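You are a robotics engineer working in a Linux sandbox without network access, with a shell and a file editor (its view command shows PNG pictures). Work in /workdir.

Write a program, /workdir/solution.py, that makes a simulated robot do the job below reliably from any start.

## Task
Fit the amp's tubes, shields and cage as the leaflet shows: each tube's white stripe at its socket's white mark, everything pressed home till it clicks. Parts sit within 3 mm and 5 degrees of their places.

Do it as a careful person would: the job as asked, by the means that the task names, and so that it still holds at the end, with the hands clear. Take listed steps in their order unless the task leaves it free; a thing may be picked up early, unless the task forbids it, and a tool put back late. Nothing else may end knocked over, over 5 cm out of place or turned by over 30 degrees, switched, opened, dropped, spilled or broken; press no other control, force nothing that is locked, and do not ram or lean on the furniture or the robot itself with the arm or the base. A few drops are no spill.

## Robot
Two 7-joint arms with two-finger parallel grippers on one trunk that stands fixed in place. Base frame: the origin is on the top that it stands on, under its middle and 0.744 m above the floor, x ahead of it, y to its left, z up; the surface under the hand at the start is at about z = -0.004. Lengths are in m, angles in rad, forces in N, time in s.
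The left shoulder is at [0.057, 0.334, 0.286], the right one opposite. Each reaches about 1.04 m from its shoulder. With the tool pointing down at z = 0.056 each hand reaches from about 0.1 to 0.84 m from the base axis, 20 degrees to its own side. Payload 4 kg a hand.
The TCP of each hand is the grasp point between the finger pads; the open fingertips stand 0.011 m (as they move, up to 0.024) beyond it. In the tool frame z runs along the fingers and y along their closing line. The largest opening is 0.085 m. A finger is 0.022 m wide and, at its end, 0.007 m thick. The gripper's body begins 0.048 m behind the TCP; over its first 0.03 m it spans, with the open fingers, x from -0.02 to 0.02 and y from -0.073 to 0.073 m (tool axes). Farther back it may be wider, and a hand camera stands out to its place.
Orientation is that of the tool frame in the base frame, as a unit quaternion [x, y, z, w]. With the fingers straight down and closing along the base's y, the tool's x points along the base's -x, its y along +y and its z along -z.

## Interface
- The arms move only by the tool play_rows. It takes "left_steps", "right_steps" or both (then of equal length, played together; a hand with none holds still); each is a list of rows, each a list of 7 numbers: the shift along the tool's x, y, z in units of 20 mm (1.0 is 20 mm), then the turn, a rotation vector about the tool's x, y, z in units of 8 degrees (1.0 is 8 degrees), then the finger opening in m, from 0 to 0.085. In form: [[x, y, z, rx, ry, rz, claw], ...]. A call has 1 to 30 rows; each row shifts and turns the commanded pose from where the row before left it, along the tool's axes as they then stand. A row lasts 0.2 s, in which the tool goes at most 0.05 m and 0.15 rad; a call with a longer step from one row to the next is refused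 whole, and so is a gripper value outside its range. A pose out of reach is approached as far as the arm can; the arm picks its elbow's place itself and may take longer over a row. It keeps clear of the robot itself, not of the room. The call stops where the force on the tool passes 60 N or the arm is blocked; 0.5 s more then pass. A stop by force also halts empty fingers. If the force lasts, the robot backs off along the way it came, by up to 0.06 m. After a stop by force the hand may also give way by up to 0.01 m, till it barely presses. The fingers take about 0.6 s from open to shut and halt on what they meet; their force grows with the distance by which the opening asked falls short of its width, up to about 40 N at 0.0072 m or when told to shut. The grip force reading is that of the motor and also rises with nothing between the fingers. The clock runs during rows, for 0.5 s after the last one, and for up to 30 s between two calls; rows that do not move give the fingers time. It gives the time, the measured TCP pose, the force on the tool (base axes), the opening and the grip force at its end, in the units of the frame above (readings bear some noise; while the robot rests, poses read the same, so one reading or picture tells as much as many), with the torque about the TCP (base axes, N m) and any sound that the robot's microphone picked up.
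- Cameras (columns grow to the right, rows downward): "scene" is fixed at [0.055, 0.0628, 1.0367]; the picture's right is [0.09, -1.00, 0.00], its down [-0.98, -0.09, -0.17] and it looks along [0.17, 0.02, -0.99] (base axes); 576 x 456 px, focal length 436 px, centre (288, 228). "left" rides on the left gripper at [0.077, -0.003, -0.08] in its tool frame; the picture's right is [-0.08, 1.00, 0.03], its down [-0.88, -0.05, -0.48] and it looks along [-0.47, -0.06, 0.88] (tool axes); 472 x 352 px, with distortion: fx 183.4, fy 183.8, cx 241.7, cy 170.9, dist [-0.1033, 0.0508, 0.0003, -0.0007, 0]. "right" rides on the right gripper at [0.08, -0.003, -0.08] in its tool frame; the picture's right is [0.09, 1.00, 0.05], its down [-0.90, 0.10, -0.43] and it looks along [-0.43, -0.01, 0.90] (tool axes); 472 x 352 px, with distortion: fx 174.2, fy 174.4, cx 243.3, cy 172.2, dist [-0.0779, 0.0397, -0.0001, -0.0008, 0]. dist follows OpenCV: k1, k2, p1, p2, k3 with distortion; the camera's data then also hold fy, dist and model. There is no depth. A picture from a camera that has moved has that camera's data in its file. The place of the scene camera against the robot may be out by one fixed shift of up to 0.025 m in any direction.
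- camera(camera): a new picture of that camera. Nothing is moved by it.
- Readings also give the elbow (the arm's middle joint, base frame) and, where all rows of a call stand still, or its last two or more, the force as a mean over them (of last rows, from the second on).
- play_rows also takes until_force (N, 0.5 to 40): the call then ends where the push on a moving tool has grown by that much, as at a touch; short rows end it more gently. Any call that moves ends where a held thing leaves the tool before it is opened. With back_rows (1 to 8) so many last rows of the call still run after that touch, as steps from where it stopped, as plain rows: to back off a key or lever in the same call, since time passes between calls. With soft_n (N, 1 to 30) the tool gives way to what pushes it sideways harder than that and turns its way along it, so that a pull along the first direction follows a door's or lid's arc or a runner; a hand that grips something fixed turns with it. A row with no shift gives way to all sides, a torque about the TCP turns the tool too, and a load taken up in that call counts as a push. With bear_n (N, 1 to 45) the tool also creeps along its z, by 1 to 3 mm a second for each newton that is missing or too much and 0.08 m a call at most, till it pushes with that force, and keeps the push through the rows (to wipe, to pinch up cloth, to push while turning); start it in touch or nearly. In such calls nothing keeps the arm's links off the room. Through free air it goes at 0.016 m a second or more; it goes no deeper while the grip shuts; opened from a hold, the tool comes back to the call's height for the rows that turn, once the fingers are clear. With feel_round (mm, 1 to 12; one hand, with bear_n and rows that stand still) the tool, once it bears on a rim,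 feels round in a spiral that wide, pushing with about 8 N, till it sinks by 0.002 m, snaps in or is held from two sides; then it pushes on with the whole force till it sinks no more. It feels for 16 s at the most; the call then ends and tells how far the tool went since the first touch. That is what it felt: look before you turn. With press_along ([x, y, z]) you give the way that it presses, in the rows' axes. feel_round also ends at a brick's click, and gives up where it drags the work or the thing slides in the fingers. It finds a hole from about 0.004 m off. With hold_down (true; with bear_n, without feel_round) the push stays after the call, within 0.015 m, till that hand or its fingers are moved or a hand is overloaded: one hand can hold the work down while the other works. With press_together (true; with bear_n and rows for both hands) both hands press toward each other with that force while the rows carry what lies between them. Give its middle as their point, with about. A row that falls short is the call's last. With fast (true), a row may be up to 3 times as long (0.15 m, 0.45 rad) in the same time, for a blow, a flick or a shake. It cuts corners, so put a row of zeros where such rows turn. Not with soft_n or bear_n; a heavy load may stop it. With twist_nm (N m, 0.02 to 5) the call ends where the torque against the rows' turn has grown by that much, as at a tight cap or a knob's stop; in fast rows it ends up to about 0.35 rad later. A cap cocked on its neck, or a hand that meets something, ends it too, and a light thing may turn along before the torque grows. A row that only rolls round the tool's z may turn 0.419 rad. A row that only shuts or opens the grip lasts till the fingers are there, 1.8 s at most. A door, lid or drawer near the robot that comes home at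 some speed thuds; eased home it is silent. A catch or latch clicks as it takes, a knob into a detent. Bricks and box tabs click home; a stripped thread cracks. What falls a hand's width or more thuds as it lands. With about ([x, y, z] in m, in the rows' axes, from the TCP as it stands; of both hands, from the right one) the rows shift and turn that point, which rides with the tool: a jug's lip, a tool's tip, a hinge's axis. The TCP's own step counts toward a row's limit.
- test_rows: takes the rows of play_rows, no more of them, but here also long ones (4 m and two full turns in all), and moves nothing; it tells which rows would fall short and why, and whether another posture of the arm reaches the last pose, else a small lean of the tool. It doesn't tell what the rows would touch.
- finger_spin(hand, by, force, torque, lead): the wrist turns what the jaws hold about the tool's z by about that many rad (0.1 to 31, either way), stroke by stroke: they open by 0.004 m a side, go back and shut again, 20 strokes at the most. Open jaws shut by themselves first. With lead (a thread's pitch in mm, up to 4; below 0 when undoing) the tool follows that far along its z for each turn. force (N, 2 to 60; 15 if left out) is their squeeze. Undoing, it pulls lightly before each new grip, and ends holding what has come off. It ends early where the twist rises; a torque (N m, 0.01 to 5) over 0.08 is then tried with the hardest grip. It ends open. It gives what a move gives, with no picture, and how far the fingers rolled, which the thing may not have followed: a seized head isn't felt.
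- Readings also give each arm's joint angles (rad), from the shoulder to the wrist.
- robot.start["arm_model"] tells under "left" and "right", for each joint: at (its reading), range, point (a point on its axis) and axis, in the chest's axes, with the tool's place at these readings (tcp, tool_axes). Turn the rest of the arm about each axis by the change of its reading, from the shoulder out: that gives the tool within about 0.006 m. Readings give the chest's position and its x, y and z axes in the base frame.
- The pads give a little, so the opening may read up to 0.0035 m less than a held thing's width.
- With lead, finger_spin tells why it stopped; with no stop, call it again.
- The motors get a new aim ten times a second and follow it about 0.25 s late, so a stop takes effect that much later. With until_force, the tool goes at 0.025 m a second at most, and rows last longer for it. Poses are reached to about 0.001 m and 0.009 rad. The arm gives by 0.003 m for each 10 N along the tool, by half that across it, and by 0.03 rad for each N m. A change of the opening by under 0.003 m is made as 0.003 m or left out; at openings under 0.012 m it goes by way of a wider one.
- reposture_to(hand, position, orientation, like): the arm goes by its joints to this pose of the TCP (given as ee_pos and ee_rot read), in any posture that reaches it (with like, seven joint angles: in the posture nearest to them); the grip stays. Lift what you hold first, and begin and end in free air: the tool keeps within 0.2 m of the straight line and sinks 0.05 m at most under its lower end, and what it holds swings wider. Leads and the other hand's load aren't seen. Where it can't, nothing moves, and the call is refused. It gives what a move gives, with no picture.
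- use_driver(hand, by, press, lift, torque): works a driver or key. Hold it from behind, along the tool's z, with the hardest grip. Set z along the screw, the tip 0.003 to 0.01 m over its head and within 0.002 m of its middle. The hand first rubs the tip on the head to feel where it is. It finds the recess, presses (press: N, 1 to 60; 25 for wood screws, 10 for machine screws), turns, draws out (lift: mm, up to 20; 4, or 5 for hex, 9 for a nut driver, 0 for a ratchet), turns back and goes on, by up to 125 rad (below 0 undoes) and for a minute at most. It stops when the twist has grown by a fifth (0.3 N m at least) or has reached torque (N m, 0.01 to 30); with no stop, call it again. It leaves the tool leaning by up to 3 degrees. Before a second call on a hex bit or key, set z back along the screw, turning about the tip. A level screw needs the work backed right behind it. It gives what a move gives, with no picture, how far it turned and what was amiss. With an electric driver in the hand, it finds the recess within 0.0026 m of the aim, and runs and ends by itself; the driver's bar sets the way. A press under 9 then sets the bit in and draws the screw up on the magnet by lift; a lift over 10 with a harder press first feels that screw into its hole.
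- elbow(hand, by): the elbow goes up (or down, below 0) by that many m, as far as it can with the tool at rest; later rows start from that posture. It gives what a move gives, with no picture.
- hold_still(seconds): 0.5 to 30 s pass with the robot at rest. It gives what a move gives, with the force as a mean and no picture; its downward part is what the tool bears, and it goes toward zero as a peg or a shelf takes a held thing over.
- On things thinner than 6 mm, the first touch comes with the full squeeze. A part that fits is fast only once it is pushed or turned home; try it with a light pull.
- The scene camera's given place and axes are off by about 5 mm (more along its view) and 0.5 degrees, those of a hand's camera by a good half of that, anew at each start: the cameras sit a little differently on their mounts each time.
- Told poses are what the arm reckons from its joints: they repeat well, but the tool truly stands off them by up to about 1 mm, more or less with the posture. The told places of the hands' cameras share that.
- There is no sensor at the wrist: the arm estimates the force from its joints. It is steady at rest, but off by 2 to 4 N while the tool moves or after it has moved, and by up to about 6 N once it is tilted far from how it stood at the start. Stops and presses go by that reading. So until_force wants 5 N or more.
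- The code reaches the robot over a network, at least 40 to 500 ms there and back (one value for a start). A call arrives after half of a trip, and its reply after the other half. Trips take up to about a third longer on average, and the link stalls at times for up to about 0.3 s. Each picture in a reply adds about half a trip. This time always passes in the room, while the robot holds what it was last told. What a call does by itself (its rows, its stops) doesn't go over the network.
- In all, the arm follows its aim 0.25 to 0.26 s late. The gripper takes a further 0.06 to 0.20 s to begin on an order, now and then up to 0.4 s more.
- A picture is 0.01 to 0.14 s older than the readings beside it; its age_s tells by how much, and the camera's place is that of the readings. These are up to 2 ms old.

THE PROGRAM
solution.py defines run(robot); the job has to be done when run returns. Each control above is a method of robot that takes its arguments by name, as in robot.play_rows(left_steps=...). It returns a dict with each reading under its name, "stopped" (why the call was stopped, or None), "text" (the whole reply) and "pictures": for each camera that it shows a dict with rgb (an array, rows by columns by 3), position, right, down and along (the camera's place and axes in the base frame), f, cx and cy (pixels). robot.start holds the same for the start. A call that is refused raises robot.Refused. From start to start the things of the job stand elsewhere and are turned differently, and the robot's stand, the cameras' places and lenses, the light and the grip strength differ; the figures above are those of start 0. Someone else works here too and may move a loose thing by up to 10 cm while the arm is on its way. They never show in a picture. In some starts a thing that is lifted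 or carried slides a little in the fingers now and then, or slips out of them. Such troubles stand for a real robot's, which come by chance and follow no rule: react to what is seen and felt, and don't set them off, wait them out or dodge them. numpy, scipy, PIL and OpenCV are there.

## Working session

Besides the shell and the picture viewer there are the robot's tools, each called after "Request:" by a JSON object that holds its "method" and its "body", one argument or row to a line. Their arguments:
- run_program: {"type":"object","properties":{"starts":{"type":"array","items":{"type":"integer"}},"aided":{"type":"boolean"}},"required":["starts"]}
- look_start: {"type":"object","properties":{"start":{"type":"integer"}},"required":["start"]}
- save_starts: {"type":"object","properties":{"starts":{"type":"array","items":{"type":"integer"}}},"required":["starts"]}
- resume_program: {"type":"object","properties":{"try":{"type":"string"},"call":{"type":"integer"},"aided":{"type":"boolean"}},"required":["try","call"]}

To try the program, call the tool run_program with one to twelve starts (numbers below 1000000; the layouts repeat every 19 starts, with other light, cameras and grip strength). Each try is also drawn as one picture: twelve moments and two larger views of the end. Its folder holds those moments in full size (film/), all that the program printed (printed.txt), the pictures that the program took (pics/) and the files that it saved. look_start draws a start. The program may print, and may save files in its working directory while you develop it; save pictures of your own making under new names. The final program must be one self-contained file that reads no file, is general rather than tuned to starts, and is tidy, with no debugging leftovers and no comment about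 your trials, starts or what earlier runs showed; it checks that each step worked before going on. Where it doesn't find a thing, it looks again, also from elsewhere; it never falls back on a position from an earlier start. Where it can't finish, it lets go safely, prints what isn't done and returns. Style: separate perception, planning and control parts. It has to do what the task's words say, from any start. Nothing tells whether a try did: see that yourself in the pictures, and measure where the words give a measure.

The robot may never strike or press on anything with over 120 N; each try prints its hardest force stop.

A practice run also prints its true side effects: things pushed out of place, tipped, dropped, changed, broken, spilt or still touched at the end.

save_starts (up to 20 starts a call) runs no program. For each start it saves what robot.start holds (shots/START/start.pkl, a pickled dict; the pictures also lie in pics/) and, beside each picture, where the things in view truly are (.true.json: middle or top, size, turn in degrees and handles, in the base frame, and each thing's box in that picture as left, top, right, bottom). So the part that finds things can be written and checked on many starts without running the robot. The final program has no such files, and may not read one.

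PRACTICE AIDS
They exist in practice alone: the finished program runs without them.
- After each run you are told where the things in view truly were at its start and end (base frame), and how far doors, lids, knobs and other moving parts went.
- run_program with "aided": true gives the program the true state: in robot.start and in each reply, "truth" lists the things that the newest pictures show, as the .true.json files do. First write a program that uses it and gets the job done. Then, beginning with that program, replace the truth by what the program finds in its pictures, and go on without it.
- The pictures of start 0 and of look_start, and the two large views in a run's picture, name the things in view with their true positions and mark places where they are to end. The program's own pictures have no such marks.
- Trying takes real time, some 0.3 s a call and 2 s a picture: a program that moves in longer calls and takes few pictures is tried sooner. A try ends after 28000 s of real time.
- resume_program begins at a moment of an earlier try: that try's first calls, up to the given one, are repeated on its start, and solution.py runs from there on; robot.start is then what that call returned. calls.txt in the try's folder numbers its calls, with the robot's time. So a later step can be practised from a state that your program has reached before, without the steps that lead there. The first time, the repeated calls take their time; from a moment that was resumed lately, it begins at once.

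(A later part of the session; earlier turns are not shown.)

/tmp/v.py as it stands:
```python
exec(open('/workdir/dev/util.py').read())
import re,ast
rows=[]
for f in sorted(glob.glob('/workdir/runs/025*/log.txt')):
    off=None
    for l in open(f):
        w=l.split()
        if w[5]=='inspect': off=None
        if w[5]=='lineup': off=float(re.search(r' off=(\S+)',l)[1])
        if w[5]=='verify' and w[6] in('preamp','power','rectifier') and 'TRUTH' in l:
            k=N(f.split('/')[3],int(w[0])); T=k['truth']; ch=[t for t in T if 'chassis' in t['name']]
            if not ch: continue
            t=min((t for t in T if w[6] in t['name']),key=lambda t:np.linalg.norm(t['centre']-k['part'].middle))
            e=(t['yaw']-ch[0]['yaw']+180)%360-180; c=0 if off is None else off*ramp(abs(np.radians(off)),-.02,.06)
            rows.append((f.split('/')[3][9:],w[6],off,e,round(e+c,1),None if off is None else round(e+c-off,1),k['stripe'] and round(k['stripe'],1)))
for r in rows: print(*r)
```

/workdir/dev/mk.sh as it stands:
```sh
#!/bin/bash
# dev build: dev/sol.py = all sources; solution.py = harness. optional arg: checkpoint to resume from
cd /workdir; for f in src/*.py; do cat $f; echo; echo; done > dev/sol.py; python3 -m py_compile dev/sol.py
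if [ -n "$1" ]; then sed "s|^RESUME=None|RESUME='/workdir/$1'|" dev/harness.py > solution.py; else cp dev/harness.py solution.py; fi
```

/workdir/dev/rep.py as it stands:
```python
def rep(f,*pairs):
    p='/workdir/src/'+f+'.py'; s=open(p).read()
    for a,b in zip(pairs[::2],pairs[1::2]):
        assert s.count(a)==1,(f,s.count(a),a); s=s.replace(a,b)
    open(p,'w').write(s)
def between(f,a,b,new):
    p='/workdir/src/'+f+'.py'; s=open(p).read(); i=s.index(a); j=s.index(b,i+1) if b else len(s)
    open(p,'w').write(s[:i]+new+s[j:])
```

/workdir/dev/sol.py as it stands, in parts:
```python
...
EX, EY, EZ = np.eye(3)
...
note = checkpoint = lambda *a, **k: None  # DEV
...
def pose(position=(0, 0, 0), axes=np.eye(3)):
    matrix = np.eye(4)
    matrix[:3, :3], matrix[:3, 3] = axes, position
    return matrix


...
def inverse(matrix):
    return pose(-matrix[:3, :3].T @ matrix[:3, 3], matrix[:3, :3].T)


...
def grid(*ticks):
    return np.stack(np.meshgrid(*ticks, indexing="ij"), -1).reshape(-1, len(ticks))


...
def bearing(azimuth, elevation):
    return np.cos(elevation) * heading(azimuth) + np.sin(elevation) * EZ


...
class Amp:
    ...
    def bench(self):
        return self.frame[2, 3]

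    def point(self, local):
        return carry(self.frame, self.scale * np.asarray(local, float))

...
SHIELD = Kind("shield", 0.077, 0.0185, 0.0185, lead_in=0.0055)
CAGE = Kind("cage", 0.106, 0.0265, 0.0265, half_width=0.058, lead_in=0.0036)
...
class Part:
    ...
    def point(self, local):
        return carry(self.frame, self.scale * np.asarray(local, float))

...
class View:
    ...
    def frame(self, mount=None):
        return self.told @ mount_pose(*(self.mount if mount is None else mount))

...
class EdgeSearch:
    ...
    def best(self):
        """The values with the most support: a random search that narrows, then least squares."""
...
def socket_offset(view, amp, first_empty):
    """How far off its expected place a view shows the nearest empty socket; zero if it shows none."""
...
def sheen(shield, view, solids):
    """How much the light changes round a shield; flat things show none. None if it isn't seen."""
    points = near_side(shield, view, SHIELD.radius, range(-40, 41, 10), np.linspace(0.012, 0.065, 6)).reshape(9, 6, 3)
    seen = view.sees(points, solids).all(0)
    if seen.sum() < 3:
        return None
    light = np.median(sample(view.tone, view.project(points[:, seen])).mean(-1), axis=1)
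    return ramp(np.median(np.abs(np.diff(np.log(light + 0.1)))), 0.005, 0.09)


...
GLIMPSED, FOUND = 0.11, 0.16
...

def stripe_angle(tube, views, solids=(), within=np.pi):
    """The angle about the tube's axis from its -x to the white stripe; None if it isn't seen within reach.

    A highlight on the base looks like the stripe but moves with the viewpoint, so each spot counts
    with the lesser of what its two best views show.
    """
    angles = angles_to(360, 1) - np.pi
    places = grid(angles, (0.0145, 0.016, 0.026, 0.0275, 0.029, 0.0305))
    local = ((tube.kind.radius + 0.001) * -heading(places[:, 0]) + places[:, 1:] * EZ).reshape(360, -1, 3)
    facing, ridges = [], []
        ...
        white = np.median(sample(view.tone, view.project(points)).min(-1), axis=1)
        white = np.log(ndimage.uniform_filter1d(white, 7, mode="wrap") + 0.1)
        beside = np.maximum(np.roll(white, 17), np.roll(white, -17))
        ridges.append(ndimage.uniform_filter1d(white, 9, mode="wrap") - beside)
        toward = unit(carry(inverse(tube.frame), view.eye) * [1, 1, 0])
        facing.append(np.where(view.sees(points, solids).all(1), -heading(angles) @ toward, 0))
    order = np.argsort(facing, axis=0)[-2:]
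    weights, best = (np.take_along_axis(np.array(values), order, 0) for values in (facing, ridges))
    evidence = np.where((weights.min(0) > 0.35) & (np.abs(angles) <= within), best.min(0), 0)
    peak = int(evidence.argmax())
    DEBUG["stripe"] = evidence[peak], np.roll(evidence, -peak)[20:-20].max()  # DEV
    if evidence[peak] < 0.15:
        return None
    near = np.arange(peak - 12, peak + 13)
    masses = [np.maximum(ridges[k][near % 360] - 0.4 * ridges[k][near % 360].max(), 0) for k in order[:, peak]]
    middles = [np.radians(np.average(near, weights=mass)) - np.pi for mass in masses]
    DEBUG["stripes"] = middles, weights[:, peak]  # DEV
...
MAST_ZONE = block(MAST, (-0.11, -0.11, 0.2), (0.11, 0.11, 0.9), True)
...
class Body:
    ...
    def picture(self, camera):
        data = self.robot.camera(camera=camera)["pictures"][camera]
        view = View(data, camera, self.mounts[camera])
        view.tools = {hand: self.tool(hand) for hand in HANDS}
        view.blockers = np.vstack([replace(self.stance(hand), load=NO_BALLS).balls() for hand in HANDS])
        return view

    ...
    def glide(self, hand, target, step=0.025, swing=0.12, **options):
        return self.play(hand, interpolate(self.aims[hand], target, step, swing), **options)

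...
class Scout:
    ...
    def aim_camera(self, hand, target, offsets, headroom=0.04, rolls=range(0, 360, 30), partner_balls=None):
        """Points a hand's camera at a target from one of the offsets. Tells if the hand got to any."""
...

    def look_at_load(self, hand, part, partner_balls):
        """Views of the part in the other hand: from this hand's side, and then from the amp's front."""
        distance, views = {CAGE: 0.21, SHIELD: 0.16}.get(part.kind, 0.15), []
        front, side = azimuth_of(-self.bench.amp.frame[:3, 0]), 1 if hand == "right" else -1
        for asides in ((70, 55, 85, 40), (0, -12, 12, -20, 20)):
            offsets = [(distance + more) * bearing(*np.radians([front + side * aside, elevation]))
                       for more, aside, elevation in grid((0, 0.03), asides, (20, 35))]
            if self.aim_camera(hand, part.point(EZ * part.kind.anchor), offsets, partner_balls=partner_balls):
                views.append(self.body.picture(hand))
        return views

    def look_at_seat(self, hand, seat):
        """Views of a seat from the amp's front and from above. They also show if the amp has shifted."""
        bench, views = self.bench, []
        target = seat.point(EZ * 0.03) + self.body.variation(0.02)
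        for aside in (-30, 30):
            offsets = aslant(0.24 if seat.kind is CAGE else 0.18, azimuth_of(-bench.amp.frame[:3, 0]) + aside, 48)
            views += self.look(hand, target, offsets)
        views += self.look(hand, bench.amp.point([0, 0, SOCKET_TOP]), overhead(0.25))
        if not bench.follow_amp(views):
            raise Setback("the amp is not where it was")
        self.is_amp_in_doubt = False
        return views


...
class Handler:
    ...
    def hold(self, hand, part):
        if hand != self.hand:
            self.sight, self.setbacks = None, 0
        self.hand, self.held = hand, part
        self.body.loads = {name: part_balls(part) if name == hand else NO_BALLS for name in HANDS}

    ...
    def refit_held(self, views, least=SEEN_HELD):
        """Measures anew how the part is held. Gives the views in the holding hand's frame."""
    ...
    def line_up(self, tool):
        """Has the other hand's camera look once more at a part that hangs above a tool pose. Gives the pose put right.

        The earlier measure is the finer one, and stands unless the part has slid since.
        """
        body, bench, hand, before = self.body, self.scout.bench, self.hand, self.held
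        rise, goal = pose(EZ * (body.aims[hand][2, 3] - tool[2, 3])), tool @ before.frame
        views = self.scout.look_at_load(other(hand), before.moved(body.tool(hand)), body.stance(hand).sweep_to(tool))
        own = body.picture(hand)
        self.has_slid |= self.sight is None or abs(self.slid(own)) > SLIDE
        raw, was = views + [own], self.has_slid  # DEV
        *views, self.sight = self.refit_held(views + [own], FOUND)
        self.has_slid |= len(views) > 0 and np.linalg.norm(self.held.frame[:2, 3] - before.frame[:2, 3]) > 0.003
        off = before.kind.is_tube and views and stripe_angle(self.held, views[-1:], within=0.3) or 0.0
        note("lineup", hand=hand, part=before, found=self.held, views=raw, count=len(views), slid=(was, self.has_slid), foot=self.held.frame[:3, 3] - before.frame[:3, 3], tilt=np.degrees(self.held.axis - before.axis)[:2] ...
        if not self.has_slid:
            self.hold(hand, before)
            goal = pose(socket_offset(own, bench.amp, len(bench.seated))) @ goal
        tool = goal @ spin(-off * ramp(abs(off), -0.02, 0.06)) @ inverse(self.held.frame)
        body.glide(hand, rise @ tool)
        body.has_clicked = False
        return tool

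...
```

```bash
cd /workdir; python3 /tmp/v.py | paste - -
```

```text
42 preamp -1.031 0.0 -0.5 0.5 -0.5	42 preamp 1.127 -2.0 -1.4 -2.6 -0.6
42 power -1.062 3.0 2.5 3.6 3.7	42 rectifier 2.186 -1.0 0.6 -1.6 -0.9
43 preamp -1.701 2.0 0.9 2.6 1.1	43 preamp None -1.0 -1.0 None -1.1
43 power 2.527 2.0 4.0 1.5 1.4	43 rectifier 1.435 0.0 0.8 -0.6 -2.9
45 preamp -1.786 0.0 -1.1 0.6 0.3	45 preamp 2.302 -1.0 0.7 -1.6 -0.8
45 power -1.382 1.0 0.2 1.6 0.7	45 rectifier 1.365 0.0 0.7 -0.6 -0.3
50 preamp None 0.0 0.0 None 0.6	55 preamp 0.4437 1.0 1.2 0.7 0.4
55 preamp 0.2868 -1.0 -0.9 -1.2 -1.7	55 power -0.6501 2.0 1.7 2.4 0.7
55 rectifier 0.7928 1.0 1.3 0.5 -0.7	57 preamp -2.47 1.0 -0.9 1.5 1.3
57 preamp 1.749 -1.0 0.1 -1.6 -0.5	57 power -1.558 1.0 0.1 1.6 0.8
57 rectifier -0.313 -1.0 -1.1 -0.8 -0.1	59 preamp -0.759 1.0 0.7 1.4 None
59 preamp -0.759 1.0 0.7 1.4 1.3	59 preamp -0.07257 -1.0 -1.0 -0.9 None
59 preamp -0.07257 -1.0 -1.0 -0.9 -1.2	59 power 1.513 0.0 0.9 -0.6 -1.1
59 rectifier None 0.0 0.0 None 0.9	60 preamp 0.269 1.0 1.1 0.8 0.8
62 preamp -0.9473 1.0 0.6 1.5 0.7	62 preamp 3.889 -2.0 1.9 -2.0 -2.5
62 power -2.415 1.0 -0.9 1.5 1.7	62 rectifier 0.6044 1.0 1.2 0.6 1.2
63 preamp None -1.0 -1.0 None -0.7	65 preamp -0.7689 0.0 -0.3 0.4 0.8
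65 preamp 1.057 -1.0 -0.5 -1.5 0.0	65 power -0.2062 -1.0 -1.1 -0.9 0.2
65 rectifier None -1.0 -1.0 None 0.7	68 preamp None 1.0 1.0 None 1.1
68 preamp 1.287 0.0 0.7 -0.6 0.7	68 power 0.04274 1.0 1.0 1.0 0.8
```

```bash
cd /workdir && cat > /tmp/e.py <<'EOF'
exec(open('/workdir/dev/rep.py').read())
between('s_scout','    def look_at_load(','    def look_at_seat(','''    def look_at_load(self, hand, part, partner_balls):
        """Views of the part in the other hand, from two places on this hand's side."""
        distance, views = {CAGE: 0.23, SHIELD: 0.19}.get(part.kind, 0.18), []
        for azimuths in ((60, 70, 80), (120, 110, 100)):
            offsets = [(distance + more) * bearing(*np.radians([azimuth if hand == "left" else -azimuth, elevation]))
                       for azimuth, more, elevation in grid(azimuths, (0, 0.04), (35, 20))]
            if self.aim_camera(hand, part.point(EZ * part.kind.anchor), offsets, partner_balls=partner_balls):
                views.append(self.body.picture(hand))
        return views

''')
between('t_hands','        *views, self.sight = self.refit_held','        body.glide(hand, rise @ tool)','''        self.sight = self.refit_held(views + [own], FOUND)[-1]
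        self.has_slid |= len(views) > 0 and np.linalg.norm(self.held.frame[:2, 3] - before.frame[:2, 3]) > 0.003
        note("lineup", hand=hand, part=before, found=self.held, views=raw, count=len(views), slid=(was, self.has_slid), foot=self.held.frame[:3, 3] - before.frame[:3, 3], tilt=np.degrees(self.held.axis - before.axis)[:2], score=self.held.score, offset=socket_offset(own, bench.amp, len(bench.seated)), goal=Part(before.kind, 1, goal), bench=bench)  # DEV
        if not self.has_slid:
            self.hold(hand, before)
            goal = pose(socket_offset(own, bench.amp, len(bench.seated))) @ goal
        tool = goal @ inverse(self.held.frame)
''')
rep('g_held','def stripe_angle(tube, views, solids=(), within=np.pi):','def stripe_angle(tube, views, solids=()):',
"None if it isn't seen within reach.","None if it isn't seen.",
"np.where((weights.min(0) > 0.35) & (np.abs(angles) <= within), best.min(0), 0)","np.where(weights.min(0) > 0.35, best.min(0), 0)")
EOF
python3 /tmp/e.py && dev/mk.sh
```

```text
(no output)
```

Request:
{"method": "run_program", "body": {
  "starts": [39,42,44,55,56,58,62,64,65,66,67,68],
  "aided": true
}}

```text
start 39: the program ran to its end; ended at 2121 s after 844 calls; force stops 0; side effects: none; picture: runs/030_start39/film.png
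truly, at the start (base frame, m): preamp tube middle [0.222, 0.232, 0.011], turned -82.0 degrees; preamp tube middle [0.537, 0.162, 0.011], turned -15.0 degrees; power tube middle [0.447, 0.206, 0.012], turned 44.0 degrees; rectifier tube middle [0.361, 0.195, 0.013], turned 87.0 degrees; tube shield middle [0.168, -0.172, 0.015], turned -83.0 degrees; tube shield middle [0.191, -0.298, 0.015], turned 30.0 degrees; tube cage middle [0.337, -0.325, 0.024], turned 167.0 degrees; tube holder middle [0.398, 0.124, 0.008], turned -87.0 degrees; leaflet middle [0.569, -0.163, 0.119], turned -97.0 degrees; amp chassis middle [0.362, -0.094, 0.063], turned -96.0 degrees; black tone knob middle [0.495, 0.239, 0.004], turned -52.0 degrees; gold volume knob middle [0.364, 0.25, 0.004], turned -125.0 degrees; black tone knob middle [0.34, 0.293, 0.004], turned -105.0 degrees; soapbar pickup middle [0.491, 0.354, 0.01], turned -50.0 degrees; soapbar pickup middle [0.407, 0.394, 0.01], turned -2.0 degrees; gold volume knob middle [0.231, 0.316, 0.004], turned -74.0 degrees
truly, at the end (base frame, m): preamp tube middle [0.338, -0.044, 0.099], turned -96.0 degrees; preamp tube middle [0.344, 0.02, 0.099], turned -96.0 degrees; power tube middle [0.33, -0.126, 0.108], turned -96.0 degrees; rectifier tube middle [0.324, -0.188, 0.111], turned -96.0 degrees; tube shield middle [0.344, 0.02, 0.101], turned -5.0 degrees; tube shield middle [0.338, -0.044, 0.101], turned 144.0 degrees; tube cage middle [0.327, -0.157, 0.116], turned -96.0 degrees; soapbar pickup middle [0.407, 0.394, 0.01], turned -2.0 degrees; soapbar pickup middle [0.295, 0.411, 0.01], turned -26.0 degrees; soapbar pickup middle [0.491, 0.354, 0.01], turned -50.0 degrees; black tone knob middle [0.34, 0.293, 0.004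], turned -105.0 degrees; gold volume knob middle [0.364, 0.25, 0.004], turned -125.0 degrees; gold volume knob middle [0.231, 0.316, 0.004], turned -74.0 degrees; black tone knob middle [0.495, 0.239, 0.004], turned -52.0 degrees; leaflet middle [0.569, -0.163, 0.119], turned -97.0 degrees; amp chassis middle [0.362, -0.093, 0.063], turned -96.0 degrees
Setback: the rectifier is not where it was expected.
All parts have clicked home.

start 42: the program ran to its end; ended at 2226 s after 1040 calls; force stops 0; side effects: none; picture: runs/030_start42/film.png
truly, at the start (base frame, m): preamp tube middle [0.224, 0.274, 0.012], turned -112.0 degrees; preamp tube middle [0.535, 0.214, 0.012], turned 101.0 degrees; power tube middle [0.42, 0.165, 0.013], turned 68.0 degrees; rectifier tube middle [0.289, 0.221, 0.056], turned -160.0 degrees; tube shield middle [0.104, -0.106, 0.016], turned -74.0 degrees; tube shield middle [0.112, -0.221, 0.016], turned 95.0 degrees; tube cage middle [0.336, -0.278, 0.024], turned 51.0 degrees; black tone knob middle [0.476, 0.332, 0.005], turned -123.0 degrees; leaflet middle [0.554, -0.071, 0.129], turned -95.0 degrees; gold volume knob middle [0.402, 0.285, 0.005], turned -63.0 degrees; soapbar pickup middle [0.451, 0.422, 0.012], turned -14.0 degrees; amp chassis middle [0.348, -0.033, 0.061], turned -95.0 degrees; black tone knob middle [0.347, 0.364, 0.005], turned -92.0 degrees; tube holder middle [0.319, 0.219, 0.008], turned -94.0 degrees; soapbar pickup middle [0.362, 0.46, 0.012], turned 4.0 degrees; gold volume knob middle [0.296, 0.393, 0.005], turned -104.0 degrees
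truly, at the end (base frame, m): preamp tube middle [0.325, 0.014, 0.096], turned -96.0 degrees; preamp tube middle [0.331, 0.076, 0.096], turned -96.0 degrees; power tube middle [0.317, -0.065, 0.105], turned -98.0 degrees; rectifier tube middle [0.312, -0.125, 0.109], turned -94.0 degrees; tube shield middle [0.325, 0.014, 0.098], turned -17.0 degrees; tube shield middle [0.331, 0.076, 0.098], turned 150.0 degrees; tube cage middle [0.315, -0.095, 0.113], turned -95.0 degrees; soapbar pickup middle [0.362, 0.46, 0.012], turned 4.0 degrees; soapbar pickup middle [0.451, 0.422, 0.012], turned -14.0 degrees; black tone knob middle [0.347, 0.364, 0.005], turned -92.0 degrees; gold volume knob middle [0.296, 0.393, 0.005], turned -104.0 degrees; gold volume knob middle [0.402, 0.285, 0.005], turned -63.0 degrees; black tone knob middle [0.476, 0.332, 0.005], turned -123.0 degrees; soapbar pickup middle [0.232, 0.463, 0.012], turned -18.0 degrees; tube holder middle [0.302, 0.214, 0.008], turned -84.0 degrees
Setback: the preamp tube is not where it was expected.
Setback: the right arm was stopped: stopped (right hand): the held thing left the tool; the commanded pose is now the measured one.
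The shield has slipped out of the right hand.
Setback: the right hand can't get at the top of the cage.
All parts have clicked home.

start 44: the program ran to its end; ended at 4548 s after 1960 calls; force stops 0; side effects: none; picture: runs/030_start44/film.png
truly, at the start (base frame, m): preamp tube middle [0.14, 0.169, 0.014], turned -90.0 degrees; preamp tube middle [0.468, 0.253, 0.014], turned 57.0 degrees; power tube middle [0.388, 0.256, 0.015], turned 62.0 degrees; rectifier tube middle [0.279, 0.266, 0.015], turned -102.0 degrees; tube shield middle [0.189, -0.158, 0.018], turned 126.0 degrees; tube shield middle [0.042, -0.198, 0.018], turned 33.0 degrees; tube cage middle [0.373, -0.345, 0.026], turned 58.0 degrees; amp chassis middle [0.351, -0.03, 0.066], turned -86.0 degrees; tube holder middle [0.345, 0.186, 0.01], turned -84.0 degrees; leaflet middle [0.597, -0.017, 0.127], turned -86.0 degrees; gold volume knob middle [0.331, 0.329, 0.007], turned -113.0 degrees; black tone knob middle [0.434, 0.336, 0.007], turned -137.0 degrees; black tone knob middle [0.215, 0.354, 0.007], turned -127.0 degrees
truly, at the end (base frame, m): preamp tube middle [0.313, 0.08, 0.103], turned -86.0 degrees; preamp tube middle [0.318, 0.014, 0.103], turned -86.0 degrees; power tube middle [0.325, -0.069, 0.112], turned -84.0 degrees; rectifier tube middle [0.329, -0.132, 0.116], turned -84.0 degrees; tube shield middle [0.318, 0.014, 0.105], turned 11.0 degrees; tube shield middle [0.313, 0.08, 0.105], turned -1.0 degrees; tube cage middle [0.327, -0.1, 0.12], turned 94.0 degrees; soapbar pickup middle [0.403, 0.437, 0.014], turned 49.0 degrees; soapbar pickup middle [0.286, 0.455, 0.014], turned 29.0 degrees; black tone knob middle [0.434, 0.336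, 0.007], turned -137.0 degrees; gold volume knob middle [0.331, 0.329, 0.007], turned -113.0 degrees; black tone knob middle [0.215, 0.354, 0.007], turned -127.0 degrees; soapbar pickup middle [0.189, 0.423, 0.014], turned -59.0 degrees; tube holder middle [0.345, 0.186, 0.01], turned -84.0 degrees; gold volume knob middle [0.154, 0.348, 0.007], turned -60.0 degrees
Setback: the rectifier is not where it was expected.
Setback: the rectifier is not seen in the hand.
The rectifier has slipped out of the left hand.
Setback: the left arm was stopped: stopped (left hand): the held thing left the tool; the commanded pose is now the measured one.
The shield has slipped out of the left hand.
Setback: lifting the shield was stopped: stopped in row 6 (right hand): the held thing left the tool; the commanded pose is now the measured one.
The shield has slipped out of the right hand.
Setback: lifting the shield was stopped: stopped in row 6 (right hand): the held thing left the tool; the commanded pose is now the measured one.
The shield has slipped out of the right hand.
Setback: the right arm was stopped: stopped (right hand): the held thing left the tool; the commanded pose is now the measured one.
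The shield has slipped out of the right hand.
Setback: the right hand can't get at the top of the shield.
Setback: the shield does not go onto its seat.
Setback: the shield does not go onto its seat.
Setback: the shield does not go onto its seat.
Setback: the shield does not go onto its seat.
Setback: the shield has slid in the fingers.
Setback: the right hand can't get at the top of the cage.
All parts have clicked home.

start 55: the program ran to its end; ended at 2488 s after 972 calls; force stops 0; side effects: none; picture: runs/030_start55/film.png
truly, at the start (base frame, m): preamp tube middle [0.146, 0.15, 0.008], turned 134.0 degrees; preamp tube middle [0.444, 0.197, 0.008], turned 160.0 degrees; power tube middle [0.31, 0.274, 0.009], turned -102.0 degrees; rectifier tube middle [0.25, 0.161, 0.009], turned -100.0 degrees; tube shield middle [0.177, -0.12, 0.012], turned 67.0 degrees; tube shield middle [0.051, -0.204, 0.012], turned 68.0 degrees; tube cage middle [0.3, -0.335, 0.019], turned 148.0 degrees; leaflet middle [0.577, -0.008, 0.129], turned -88.0 degrees; tube holder middle [0.306, 0.218, 0.004], turned -88.0 degrees; black tone knob middle [0.361, 0.35, 0.002], turned -82.0 degrees; amp chassis middle [0.344, -0.023, 0.056], turned -95.0 degrees; soapbar pickup middle [0.399, 0.448, 0.008], turned 17.0 degrees; gold volume knob middle [0.314, 0.389, 0.002], turned -132.0 degrees; black tone knob middle [0.262, 0.329, 0.002], turned -113.0 degrees; soapbar pickup middle [0.275, 0.472, 0.008], turned 3.0 degrees
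truly, at the end (base frame, m): power tube middle [0.314, -0.054, 0.099], turned -94.0 degrees; rectifier tube middle [0.31, -0.112, 0.102], turned -93.0 degrees; tube shield middle [0.325, 0.084, 0.092], turned -41.0 degrees; tube shield middle [0.321, 0.023, 0.092], turned 55.0 degrees; tube cage middle [0.312, -0.083, 0.107], turned -95.0 degrees; soapbar pickup middle [0.399, 0.448, 0.008], turned 17.0 degrees; black tone knob middle [0.361, 0.35, 0.002], turned -82.0 degrees; gold volume knob middle [0.314, 0.389, 0.002], turned -132.0 degrees; soapbar pickup middle [0.275, 0.472, 0.008], turned 3.0 degrees; black tone knob middle [0.262, 0.329, 0.002], turned -113.0 degrees; gold volume knob middle [0.196, 0.34, 0.002], turned -73.0 degrees; tube holder middle [0.285, 0.227, 0.004], turned -98.0 degrees
Setback: the cage has moved.
All parts have clicked home.

start 56: the program ran to its end; ended at 2062 s after 951 calls; force stops 0; side effects: none; picture: runs/030_start56/film.png
truly, at the start (base frame, m): preamp tube middle [0.229, 0.214, 0.008], turned 64.0 degrees; preamp tube middle [0.464, 0.196, 0.008], turned -87.0 degrees; power tube middle [0.381, 0.253, 0.052], turned 55.0 degrees; rectifier tube middle [0.234, 0.113, 0.01], turned -26.0 degrees; tube shield middle [0.217, -0.161, 0.012], turned -89.0 degrees; tube shield middle [0.189, -0.325, 0.012], turned -10.0 degrees; tube cage middle [0.425, -0.34, 0.021], turned 83.0 degrees; amp chassis middle [0.364, 0.012, 0.062], turned -88.0 degrees; tube holder middle [0.349, 0.255, 0.004], turned -94.0 degrees; leaflet middle [0.624, 0.028, 0.115], turned -89.0 degrees; black tone knob middle [0.398, 0.373, 0.0], turned -77.0 degrees; black tone knob middle [0.287, 0.351, 0.0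], turned -66.0 degrees; gold volume knob middle [0.339, 0.42, 0.0], turned -114.0 degrees; soapbar pickup middle [0.45, 0.51, 0.006], turned -42.0 degrees; soapbar pickup middle [0.282, 0.484, 0.006], turned -10.0 degrees
truly, at the end (base frame, m): preamp tube middle [0.331, 0.127, 0.099], turned -88.0 degrees; preamp tube middle [0.333, 0.06, 0.099], turned -89.0 degrees; power tube middle [0.336, -0.026, 0.109], turned -86.0 degrees; rectifier tube middle [0.338, -0.091, 0.113], turned -88.0 degrees; tube shield middle [0.331, 0.127, 0.102], turned -13.0 degrees; tube shield middle [0.333, 0.06, 0.102], turned -67.0 degrees; tube cage middle [0.337, -0.058, 0.117], turned 92.0 degrees; tube holder middle [0.352, 0.29, 0.004], turned -94.0 degrees; soapbar pickup middle [0.202, 0.484, 0.006], turned -14.0 degrees
Setback: the shield is not where it was expected.
Setback: the right hand can't get at the top of the cage.
All parts have clicked home.

start 58: the program ran to its end; ended at 2116 s after 931 calls; force stops 0; side effects: none; picture: runs/030_start58/film.png
truly, at the start (base frame, m): preamp tube middle [0.221, 0.23, 0.011], turned -82.0 degrees; preamp tube middle [0.537, 0.164, 0.011], turned -16.0 degrees; power tube middle [0.447, 0.203, 0.012], turned 43.0 degrees; rectifier tube middle [0.361, 0.193, 0.013], turned 87.0 degrees; tube shield middle [0.168, -0.172, 0.015], turned -83.0 degrees; tube shield middle [0.191, -0.298, 0.015], turned 30.0 degrees; tube cage middle [0.337, -0.325, 0.024], turned 167.0 degrees; leaflet middle [0.569, -0.163, 0.119], turned -97.0 degrees; tube holder middle [0.398, 0.124, 0.008], turned -87.0 degrees; black tone knob middle [0.495, 0.239, 0.004], turned -52.0 degrees; gold volume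 knob middle [0.364, 0.25, 0.004], turned -125.0 degrees; amp chassis middle [0.362, -0.094, 0.063], turned -96.0 degrees; black tone knob middle [0.34, 0.293, 0.004], turned -105.0 degrees; soapbar pickup middle [0.491, 0.354, 0.01], turned -50.0 degrees; soapbar pickup middle [0.407, 0.394, 0.01], turned -2.0 degrees; gold volume knob middle [0.231, 0.316, 0.004], turned -74.0 degrees
truly, at the end (base frame, m): preamp tube middle [0.338, -0.045, 0.099], turned -96.0 degrees; power tube middle [0.33, -0.126, 0.108], turned -97.0 degrees; rectifier tube middle [0.324, -0.188, 0.111], turned -96.0 degrees; tube shield middle [0.344, 0.02, 0.101], turned 9.0 degrees; tube shield middle [0.338, -0.045, 0.101], turned 84.0 degrees; tube cage middle [0.327, -0.157, 0.116], turned -96.0 degrees; soapbar pickup middle [0.407, 0.394, 0.01], turned -2.0 degrees; soapbar pickup middle [0.295, 0.411, 0.01], turned -26.0 degrees; soapbar pickup middle [0.491, 0.354, 0.01], turned -50.0 degrees; black tone knob middle [0.34, 0.293, 0.004], turned -105.0 degrees; gold volume knob middle [0.231, 0.316, 0.004], turned -74.0 degrees; leaflet middle [0.569, -0.163, 0.119], turned -97.0 degrees; amp chassis middle [0.362, -0.093, 0.063], turned -95.0 degrees; tube holder middle [0.398, 0.124, 0.008], turned -87.0 degrees
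Setback: the power tube is not where it was expected.
Setback: the right arm was stopped: stopped (right hand): the held thing left the tool; the commanded pose is now the measured one.
The shield has slipped out of the right hand.
All parts have clicked home.

start 62: the program ran to its end; ended at 2169 s after 905 calls; force stops 0; side effects: none; picture: runs/030_start62/film.png
truly, at the start (base frame, m): preamp tube middle [0.167, 0.313, 0.008], turned -167.0 degrees; preamp tube middle [0.427, 0.369, 0.008], turned 90.0 degrees; power tube middle [0.395, 0.288, 0.048], turned 27.0 degrees; rectifier tube middle [0.314, 0.252, 0.01], turned 122.0 degrees; tube shield middle [0.183, -0.004, 0.012], turned -162.0 degrees; tube shield middle [0.257, -0.221, 0.012], turned -85.0 degrees; tube cage middle [0.409, -0.272, 0.02], turned -64.0 degrees; amp chassis middle [0.36, 0.007, 0.057], turned -92.0 degrees; tube holder middle [0.365, 0.293, 0.004], turned -100.0 degrees; leaflet middle [0.594, 0.017, 0.123], turned -94.0 degrees; black tone knob middle [0.301, 0.379, 0.001], turned -72.0 degrees; black tone knob middle [0.408, 0.412, 0.001], turned -106.0 degrees; gold volume knob middle [0.344, 0.41, 0.001], turned -86.0 degrees; soapbar pickup middle [0.483, 0.473, 0.007], turned -31.0 degrees; soapbar pickup middle [0.354, 0.518, 0.007], turned 8.0 degrees; soapbar pickup middle [0.254, 0.498, 0.007], turned 12.0 degrees
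truly, at the end (base frame, m): preamp tube middle [0.334, 0.052, 0.092], turned -92.0 degrees; preamp tube middle [0.335, 0.114, 0.092], turned -90.0 degrees; power tube middle [0.331, -0.027, 0.101], turned -92.0 degrees; rectifier tube middle [0.33, -0.087, 0.104], turned -93.0 degrees; tube shield middle [0.335, 0.114, 0.094], turned -48.0 degrees; tube shield middle [0.334, 0.052, 0.094], turned -32.0 degrees; tube cage middle [0.331, -0.057, 0.108], turned -92.0 degrees; black tone knob middle [0.408, 0.412, 0.001], turned -106.0 degrees; gold volume knob middle [0.344, 0.41, 0.001], turned -86.0 degrees; black tone knob middle [0.301, 0.379, 0.001], turned -72.0 degrees; tube holder middle [0.375, 0.308, 0.004], turned -100.0 degrees; soapbar pickup middle [0.354, 0.518, 0.007], turned 8.0 degrees; soapbar pickup middle [0.483, 0.473, 0.007], turned -31.0 degrees; soapbar pickup middle [0.254, 0.498, 0.007], turned 12.0 degrees
Setback: the preamp tube has swung round in the fingers.
Setback: the shield is not where it was expected.
Setback: the shield has slid in the fingers.
All parts have clicked home.

start 64: the program ran to its end; ended at 2331 s after 915 calls; force stops 0; side effects: none; picture: runs/030_start64/film.png
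truly, at the start (base frame, m): preamp tube middle [0.232, 0.268, 0.006], turned -106.0 degrees; preamp tube middle [0.465, 0.295, 0.006], turned -100.0 degrees; power tube middle [0.307, 0.197, 0.048], turned -11.0 degrees; rectifier tube middle [0.364, 0.304, 0.007], turned 104.0 degrees; tube shield middle [0.144, -0.082, 0.01], turned 34.0 degrees; tube shield middle [0.109, -0.218, 0.01], turned 175.0 degrees; tube cage middle [0.335, -0.296, 0.018], turned 42.0 degrees; leaflet middle [0.6, -0.039, 0.13], turned -93.0 degrees; amp chassis middle [0.349, -0.024, 0.057], turned -93.0 degrees; tube holder middle [0.277, 0.201, 0.002], turned -97.0 degrees; black tone knob middle [0.475, 0.359, -0.001], turned -130.0 degrees; gold volume knob middle [0.364, 0.356, -0.001], turned -93.0 degrees; black tone knob middle [0.288, 0.339, -0.001], turned -122.0 degrees; soapbar pickup middle [0.447, 0.422, 0.004], turned -44.0 degrees
truly, at the end (base frame, m): preamp tube middle [0.323, 0.024, 0.093], turned -93.0 degrees; preamp tube middle [0.327, 0.089, 0.093], turned -93.0 degrees; power tube middle [0.318, -0.059, 0.103], turned -94.0 degrees; rectifier tube middle [0.315, -0.121, 0.106], turned -94.0 degrees; tube shield middle [0.327, 0.089, 0.096], turned -13.0 degrees; tube shield middle [0.323, 0.024, 0.096], turned 136.0 degrees; tube cage middle [0.317, -0.09, 0.111], turned 87.0 degrees; soapbar pickup middle [0.34, 0.434, 0.004], turned -5.0 degrees; soapbar pickup middle [0.447, 0.422, 0.004], turned -44.0 degrees; gold volume knob middle [0.364, 0.356, -0.001], turned -93.0 degrees; black tone knob middle [0.475, 0.359, -0.001], turned -130.0 degrees; black tone knob middle [0.288, 0.339, -0.001], turned -122.0 degrees; gold volume knob middle [0.259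, 0.389, -0.001], turned -139.0 degrees; tube holder middle [0.276, 0.201, 0.002], turned -97.0 degrees
Setback: the right arm was stopped: stopped (right hand): the held thing left the tool; the commanded pose is now the measured one.
The shield has slipped out of the right hand.
Setback: the right hand can't get at the top of the cage.
All parts have clicked home.

start 65: the program ran to its end; ended at 2036 s after 916 calls; force stops 0; side effects: none; picture: runs/030_start65/film.png
truly, at the start (base frame, m): preamp tube middle [0.189, 0.246, 0.011], turned 155.0 degrees; preamp tube middle [0.471, 0.259, 0.011], turned -48.0 degrees; power tube middle [0.304, 0.248, 0.05], turned -11.0 degrees; rectifier tube middle [0.36, 0.249, 0.053], turned 55.0 degrees; tube shield middle [0.183, -0.176, 0.015], turned -117.0 degrees; tube shield middle [0.207, -0.265, 0.015], turned -161.0 degrees; tube cage middle [0.44, -0.325, 0.023], turned 175.0 degrees; amp chassis middle [0.361, 0.02, 0.058], turned -101.0 degrees; tube holder middle [0.332, 0.249, 0.008], turned -88.0 degrees; leaflet middle [0.602, 0.021, 0.132], turned -88.0 degrees; gold volume knob middle [0.332, 0.36, 0.006], turned -77.0 degrees; black tone knob middle [0.446, 0.387, 0.006], turned -45.0 degrees; black tone knob middle [0.257, 0.351, 0.006], turned -105.0 degrees; soapbar pickup middle [0.318, 0.462, 0.012], turned 13.0 degrees
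truly, at the end (base frame, m): preamp tube middle [0.345, 0.067, 0.091], turned -101.0 degrees; power tube middle [0.33, -0.007, 0.099], turned -101.0 degrees; rectifier tube middle [0.319, -0.061, 0.102], turned -106.0 degrees; tube shield middle [0.356, 0.124, 0.093], turned 31.0 degrees; tube shield middle [0.345, 0.067, 0.093], turned -23.0 degrees; tube cage middle [0.324, -0.034, 0.106], turned -101.0 degrees; soapbar pickup middle [0.318, 0.462, 0.012], turned 13.0 degrees; gold volume knob middle [0.332, 0.36, 0.006], turned -77.0 degrees; black tone knob middle [0.446, 0.387, 0.006], turned -45.0 degrees; soapbar pickup middle [0.411, 0.509, 0.012], turned -19.0 degrees; black tone knob middle [0.257, 0.351, 0.006], turned -105.0 degrees; tube holder middle [0.332, 0.249, 0.008], turned -88.0 degrees; soapbar pickup middle [0.205, 0.482, 0.012], turned 45.0 degrees; gold volume knob middle [0.165, 0.409, 0.006], turned -142.0 degrees
Setback: the stripe of the rectifier is not seen at its mark.
Setback: the right arm was stopped: stopped (right hand): the held thing left the tool; the commanded pose is now the measured one.
The shield has slipped out of the right hand.
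All parts have clicked home.

start 66: the program ran to its end; ended at 3125 s after 1345 calls; force stops 0; side effects: none; picture: runs/030_start66/film.png
truly, at the start (base frame, m): preamp tube middle [0.244, 0.241, 0.012], turned -5.0 degrees; preamp tube middle [0.487, 0.264, 0.012], turned -129.0 degrees; power tube middle [0.387, 0.295, 0.013], turned 67.0 degrees; rectifier tube middle [0.318, 0.191, 0.014], turned 111.0 degrees; tube shield middle [0.16, -0.181, 0.017], turned -105.0 degrees; tube shield middle [0.275, -0.209, 0.017], turned 98.0 degrees; tube cage middle [0.407, -0.286, 0.024], turned 164.0 degrees; amp chassis middle [0.37, 0.003, 0.062], turned -96.0 degrees; leaflet middle [0.617, -0.014, 0.126], turned -96.0 degrees; tube holder middle [0.383, 0.241, 0.009], turned -103.0 degrees; black tone knob middle [0.492, 0.322, 0.005], turned -117.0 degrees; gold volume knob middle [0.413, 0.368, 0.005], turned -105.0 degrees; black tone knob middle [0.349, 0.398, 0.005], turned -106.0 degrees
truly, at the end (base frame, m): preamp tube middle [0.354, 0.113, 0.097], turned -96.0 degrees; preamp tube middle [0.347, 0.051, 0.097], turned -96.0 degrees; power tube middle [0.339, -0.029, 0.106], turned -96.0 degrees; rectifier tube middle [0.332, -0.088, 0.11], turned -97.0 degrees; tube shield middle [0.354, 0.113, 0.1], turned 158.0 degrees; tube shield middle [0.347, 0.051, 0.1], turned 77.0 degrees; tube cage middle [0.335, -0.058, 0.114], turned -96.0 degrees; black tone knob middle [0.349, 0.398, 0.005], turned -106.0 degrees; soapbar pickup middle [0.41, 0.467, 0.012], turned 2.0 degrees; gold volume knob middle [0.413, 0.368, 0.005], turned -105.0 degrees; soapbar pickup middle [0.324, 0.482, 0.012], turned -2.0 degrees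; soapbar pickup middle [0.509, 0.445, 0.012], turned -4.0 degrees; black tone knob middle [0.492, 0.322, 0.005], turned -117.0 degrees; tube holder middle [0.383, 0.241, 0.009], turned -103.0 degrees; gold volume knob middle [0.222, 0.432, 0.005], turned -74.0 degrees
Setback: the left arm was stopped: stopped (left hand): the held thing left the tool; the commanded pose is now the measured one.
The shield has slipped out of the left hand.
Setback: the right arm was stopped: stopped (right hand): the held thing left the tool; the commanded pose is now the measured one.
The shield has slipped out of the right hand.
Setback: the left arm was stopped: stopped (left hand): the held thing left the tool; the commanded pose is now the measured one.
The cage has slipped out of the left hand.
Setback: lifting the cage was stopped: stopped in row 6 (left hand): the held thing left the tool; the commanded pose is now the measured one.
The cage has slipped out of the left hand.
Setback: the cage has slid in the fingers.
Setback: the cage has missed its seat.
All parts have clicked home.

start 67: the program ran to its end; ended at 2334 s after 1028 calls; force stops 0; side effects: none; picture: runs/030_start67/film.png
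truly, at the start (base frame, m): preamp tube middle [0.102, 0.191, 0.009], turned 156.0 degrees; preamp tube middle [0.366, 0.164, 0.009], turned 36.0 degrees; power tube middle [0.271, 0.29, 0.01], turned 82.0 degrees; rectifier tube middle [0.181, 0.272, 0.01], turned 109.0 degrees; tube shield middle [0.185, -0.2, 0.013], turned -115.0 degrees; tube shield middle [0.205, -0.339, 0.013], turned -7.0 degrees; tube cage middle [0.344, -0.279, 0.02], turned 166.0 degrees; leaflet middle [0.534, -0.057, 0.127], turned -85.0 degrees; amp chassis middle [0.312, -0.006, 0.058], turned -88.0 degrees; tube holder middle [0.242, 0.221, 0.005], turned -73.0 degrees; black tone knob middle [0.384, 0.374, 0.002], turned -99.0 degrees; gold volume knob middle [0.291, 0.338, 0.002], turned -126.0 degrees; black tone knob middle [0.243, 0.363, 0.002], turned -65.0 degrees; soapbar pickup middle [0.396, 0.467, 0.007], turned -37.0 degrees; soapbar pickup middle [0.27, 0.456, 0.007], turned 13.0 degrees; gold volume knob middle [0.174, 0.382, 0.002], turned -101.0 degrees
truly, at the end (base frame, m): preamp tube middle [0.281, 0.101, 0.093], turned -88.0 degrees; power tube middle [0.286, -0.041, 0.102], turned -88.0 degrees; rectifier tube middle [0.288, -0.101, 0.105], turned -89.0 degrees; tube shield middle [0.281, 0.101, 0.095], turned -44.0 degrees; tube shield middle [0.283, 0.038, 0.095], turned 163.0 degrees; tube cage middle [0.287, -0.071, 0.109], turned 91.0 degrees; black tone knob middle [0.384, 0.374, 0.002], turned -99.0 degrees; soapbar pickup middle [0.396, 0.467, 0.007], turned -37.0 degrees; soapbar pickup middle [0.27, 0.456, 0.007], turned 13.0 degrees; gold volume knob middle [0.292, 0.341, 0.002], turned -124.0 degrees; black tone knob middle [0.243, 0.363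, 0.002], turned -65.0 degrees; gold volume knob middle [0.174, 0.382, 0.002], turned -101.0 degrees; tube holder middle [0.242, 0.221, 0.005], turned -73.0 degrees
Setback: the preamp tube is not where it was expected.
Setback: the preamp tube is not where it was expected.
Setback: lifting the power tube was stopped: stopped in row 6 (left hand): the held thing left the tool; the commanded pose is now the measured one.
The power tube has slipped out of the left hand.
All parts have clicked home.

start 68: the program ran to its end; ended at 2693 s after 1045 calls; force stops 0; side effects: none; picture: runs/030_start68/film.png
truly, at the start (base frame, m): preamp tube middle [0.278, 0.3, 0.009], turned 53.0 degrees; preamp tube middle [0.484, 0.276, 0.009], turned 161.0 degrees; power tube middle [0.377, 0.324, 0.01], turned -129.0 degrees; rectifier tube middle [0.317, 0.189, 0.011], turned -95.0 degrees; tube shield middle [0.216, -0.136, 0.034], turned -70.0 degrees; tube shield middle [0.214, -0.263, 0.014], turned -4.0 degrees; tube cage middle [0.443, -0.293, 0.022], turned 79.0 degrees; amp chassis middle [0.363, 0.005, 0.061], turned -88.0 degrees; leaflet middle [0.614, 0.014, 0.132], turned -88.0 degrees; tube holder middle [0.342, 0.24, 0.006], turned -88.0 degrees; black tone knob middle [0.3, 0.348, 0.002], turned -128.0 degrees; black tone knob middle [0.403, 0.387, 0.002], turned -88.0 degrees; gold volume knob middle [0.341, 0.385, 0.002], turned -88.0 degrees; soapbar pickup middle [0.402, 0.465, 0.008], turned 48.0 degrees; soapbar pickup middle [0.308, 0.459, 0.008], turned 32.0 degrees; gold volume knob middle [0.174, 0.345, 0.002], turned -90.0 degrees
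truly, at the end (base frame, m): preamp tube middle [0.333, 0.05, 0.098], turned -87.0 degrees; power tube middle [0.336, -0.033, 0.107], turned -87.0 degrees; rectifier tube middle [0.338, -0.095, 0.111], turned -89.0 degrees; tube shield middle [0.33, 0.116, 0.1], turned 85.0 degrees; tube shield middle [0.333, 0.05, 0.1], turned 152.0 degrees; tube cage middle [0.337, -0.064, 0.115], turned -88.0 degrees; soapbar pickup middle [0.402, 0.465, 0.008], turned 48.0 degrees; soapbar pickup middle [0.308, 0.459, 0.008], turned 32.0 degrees; tube holder middle [0.335, 0.256, 0.006], turned -108.0 degrees; soapbar pickup middle [0.207, 0.467, 0.008], turned -13.0 degrees; gold volume knob middle [0.174, 0.345, 0.002], turned -90.0 degrees
Setback: lifting the rectifier was stopped: stopped in row 6 (right hand): the held thing left the tool; the commanded pose is now the measured one.
The rectifier has slipped out of the right hand.
Setback: lifting the shield was stopped: stopped in row 5 (right hand): the held thing left the tool; the commanded pose is now the measured one.
The shield has slipped out of the right hand.
Setback: the right hand can't get at the top of the shield.
Setback: the right hand can't get at the top of the cage.
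All parts have clicked home.
```

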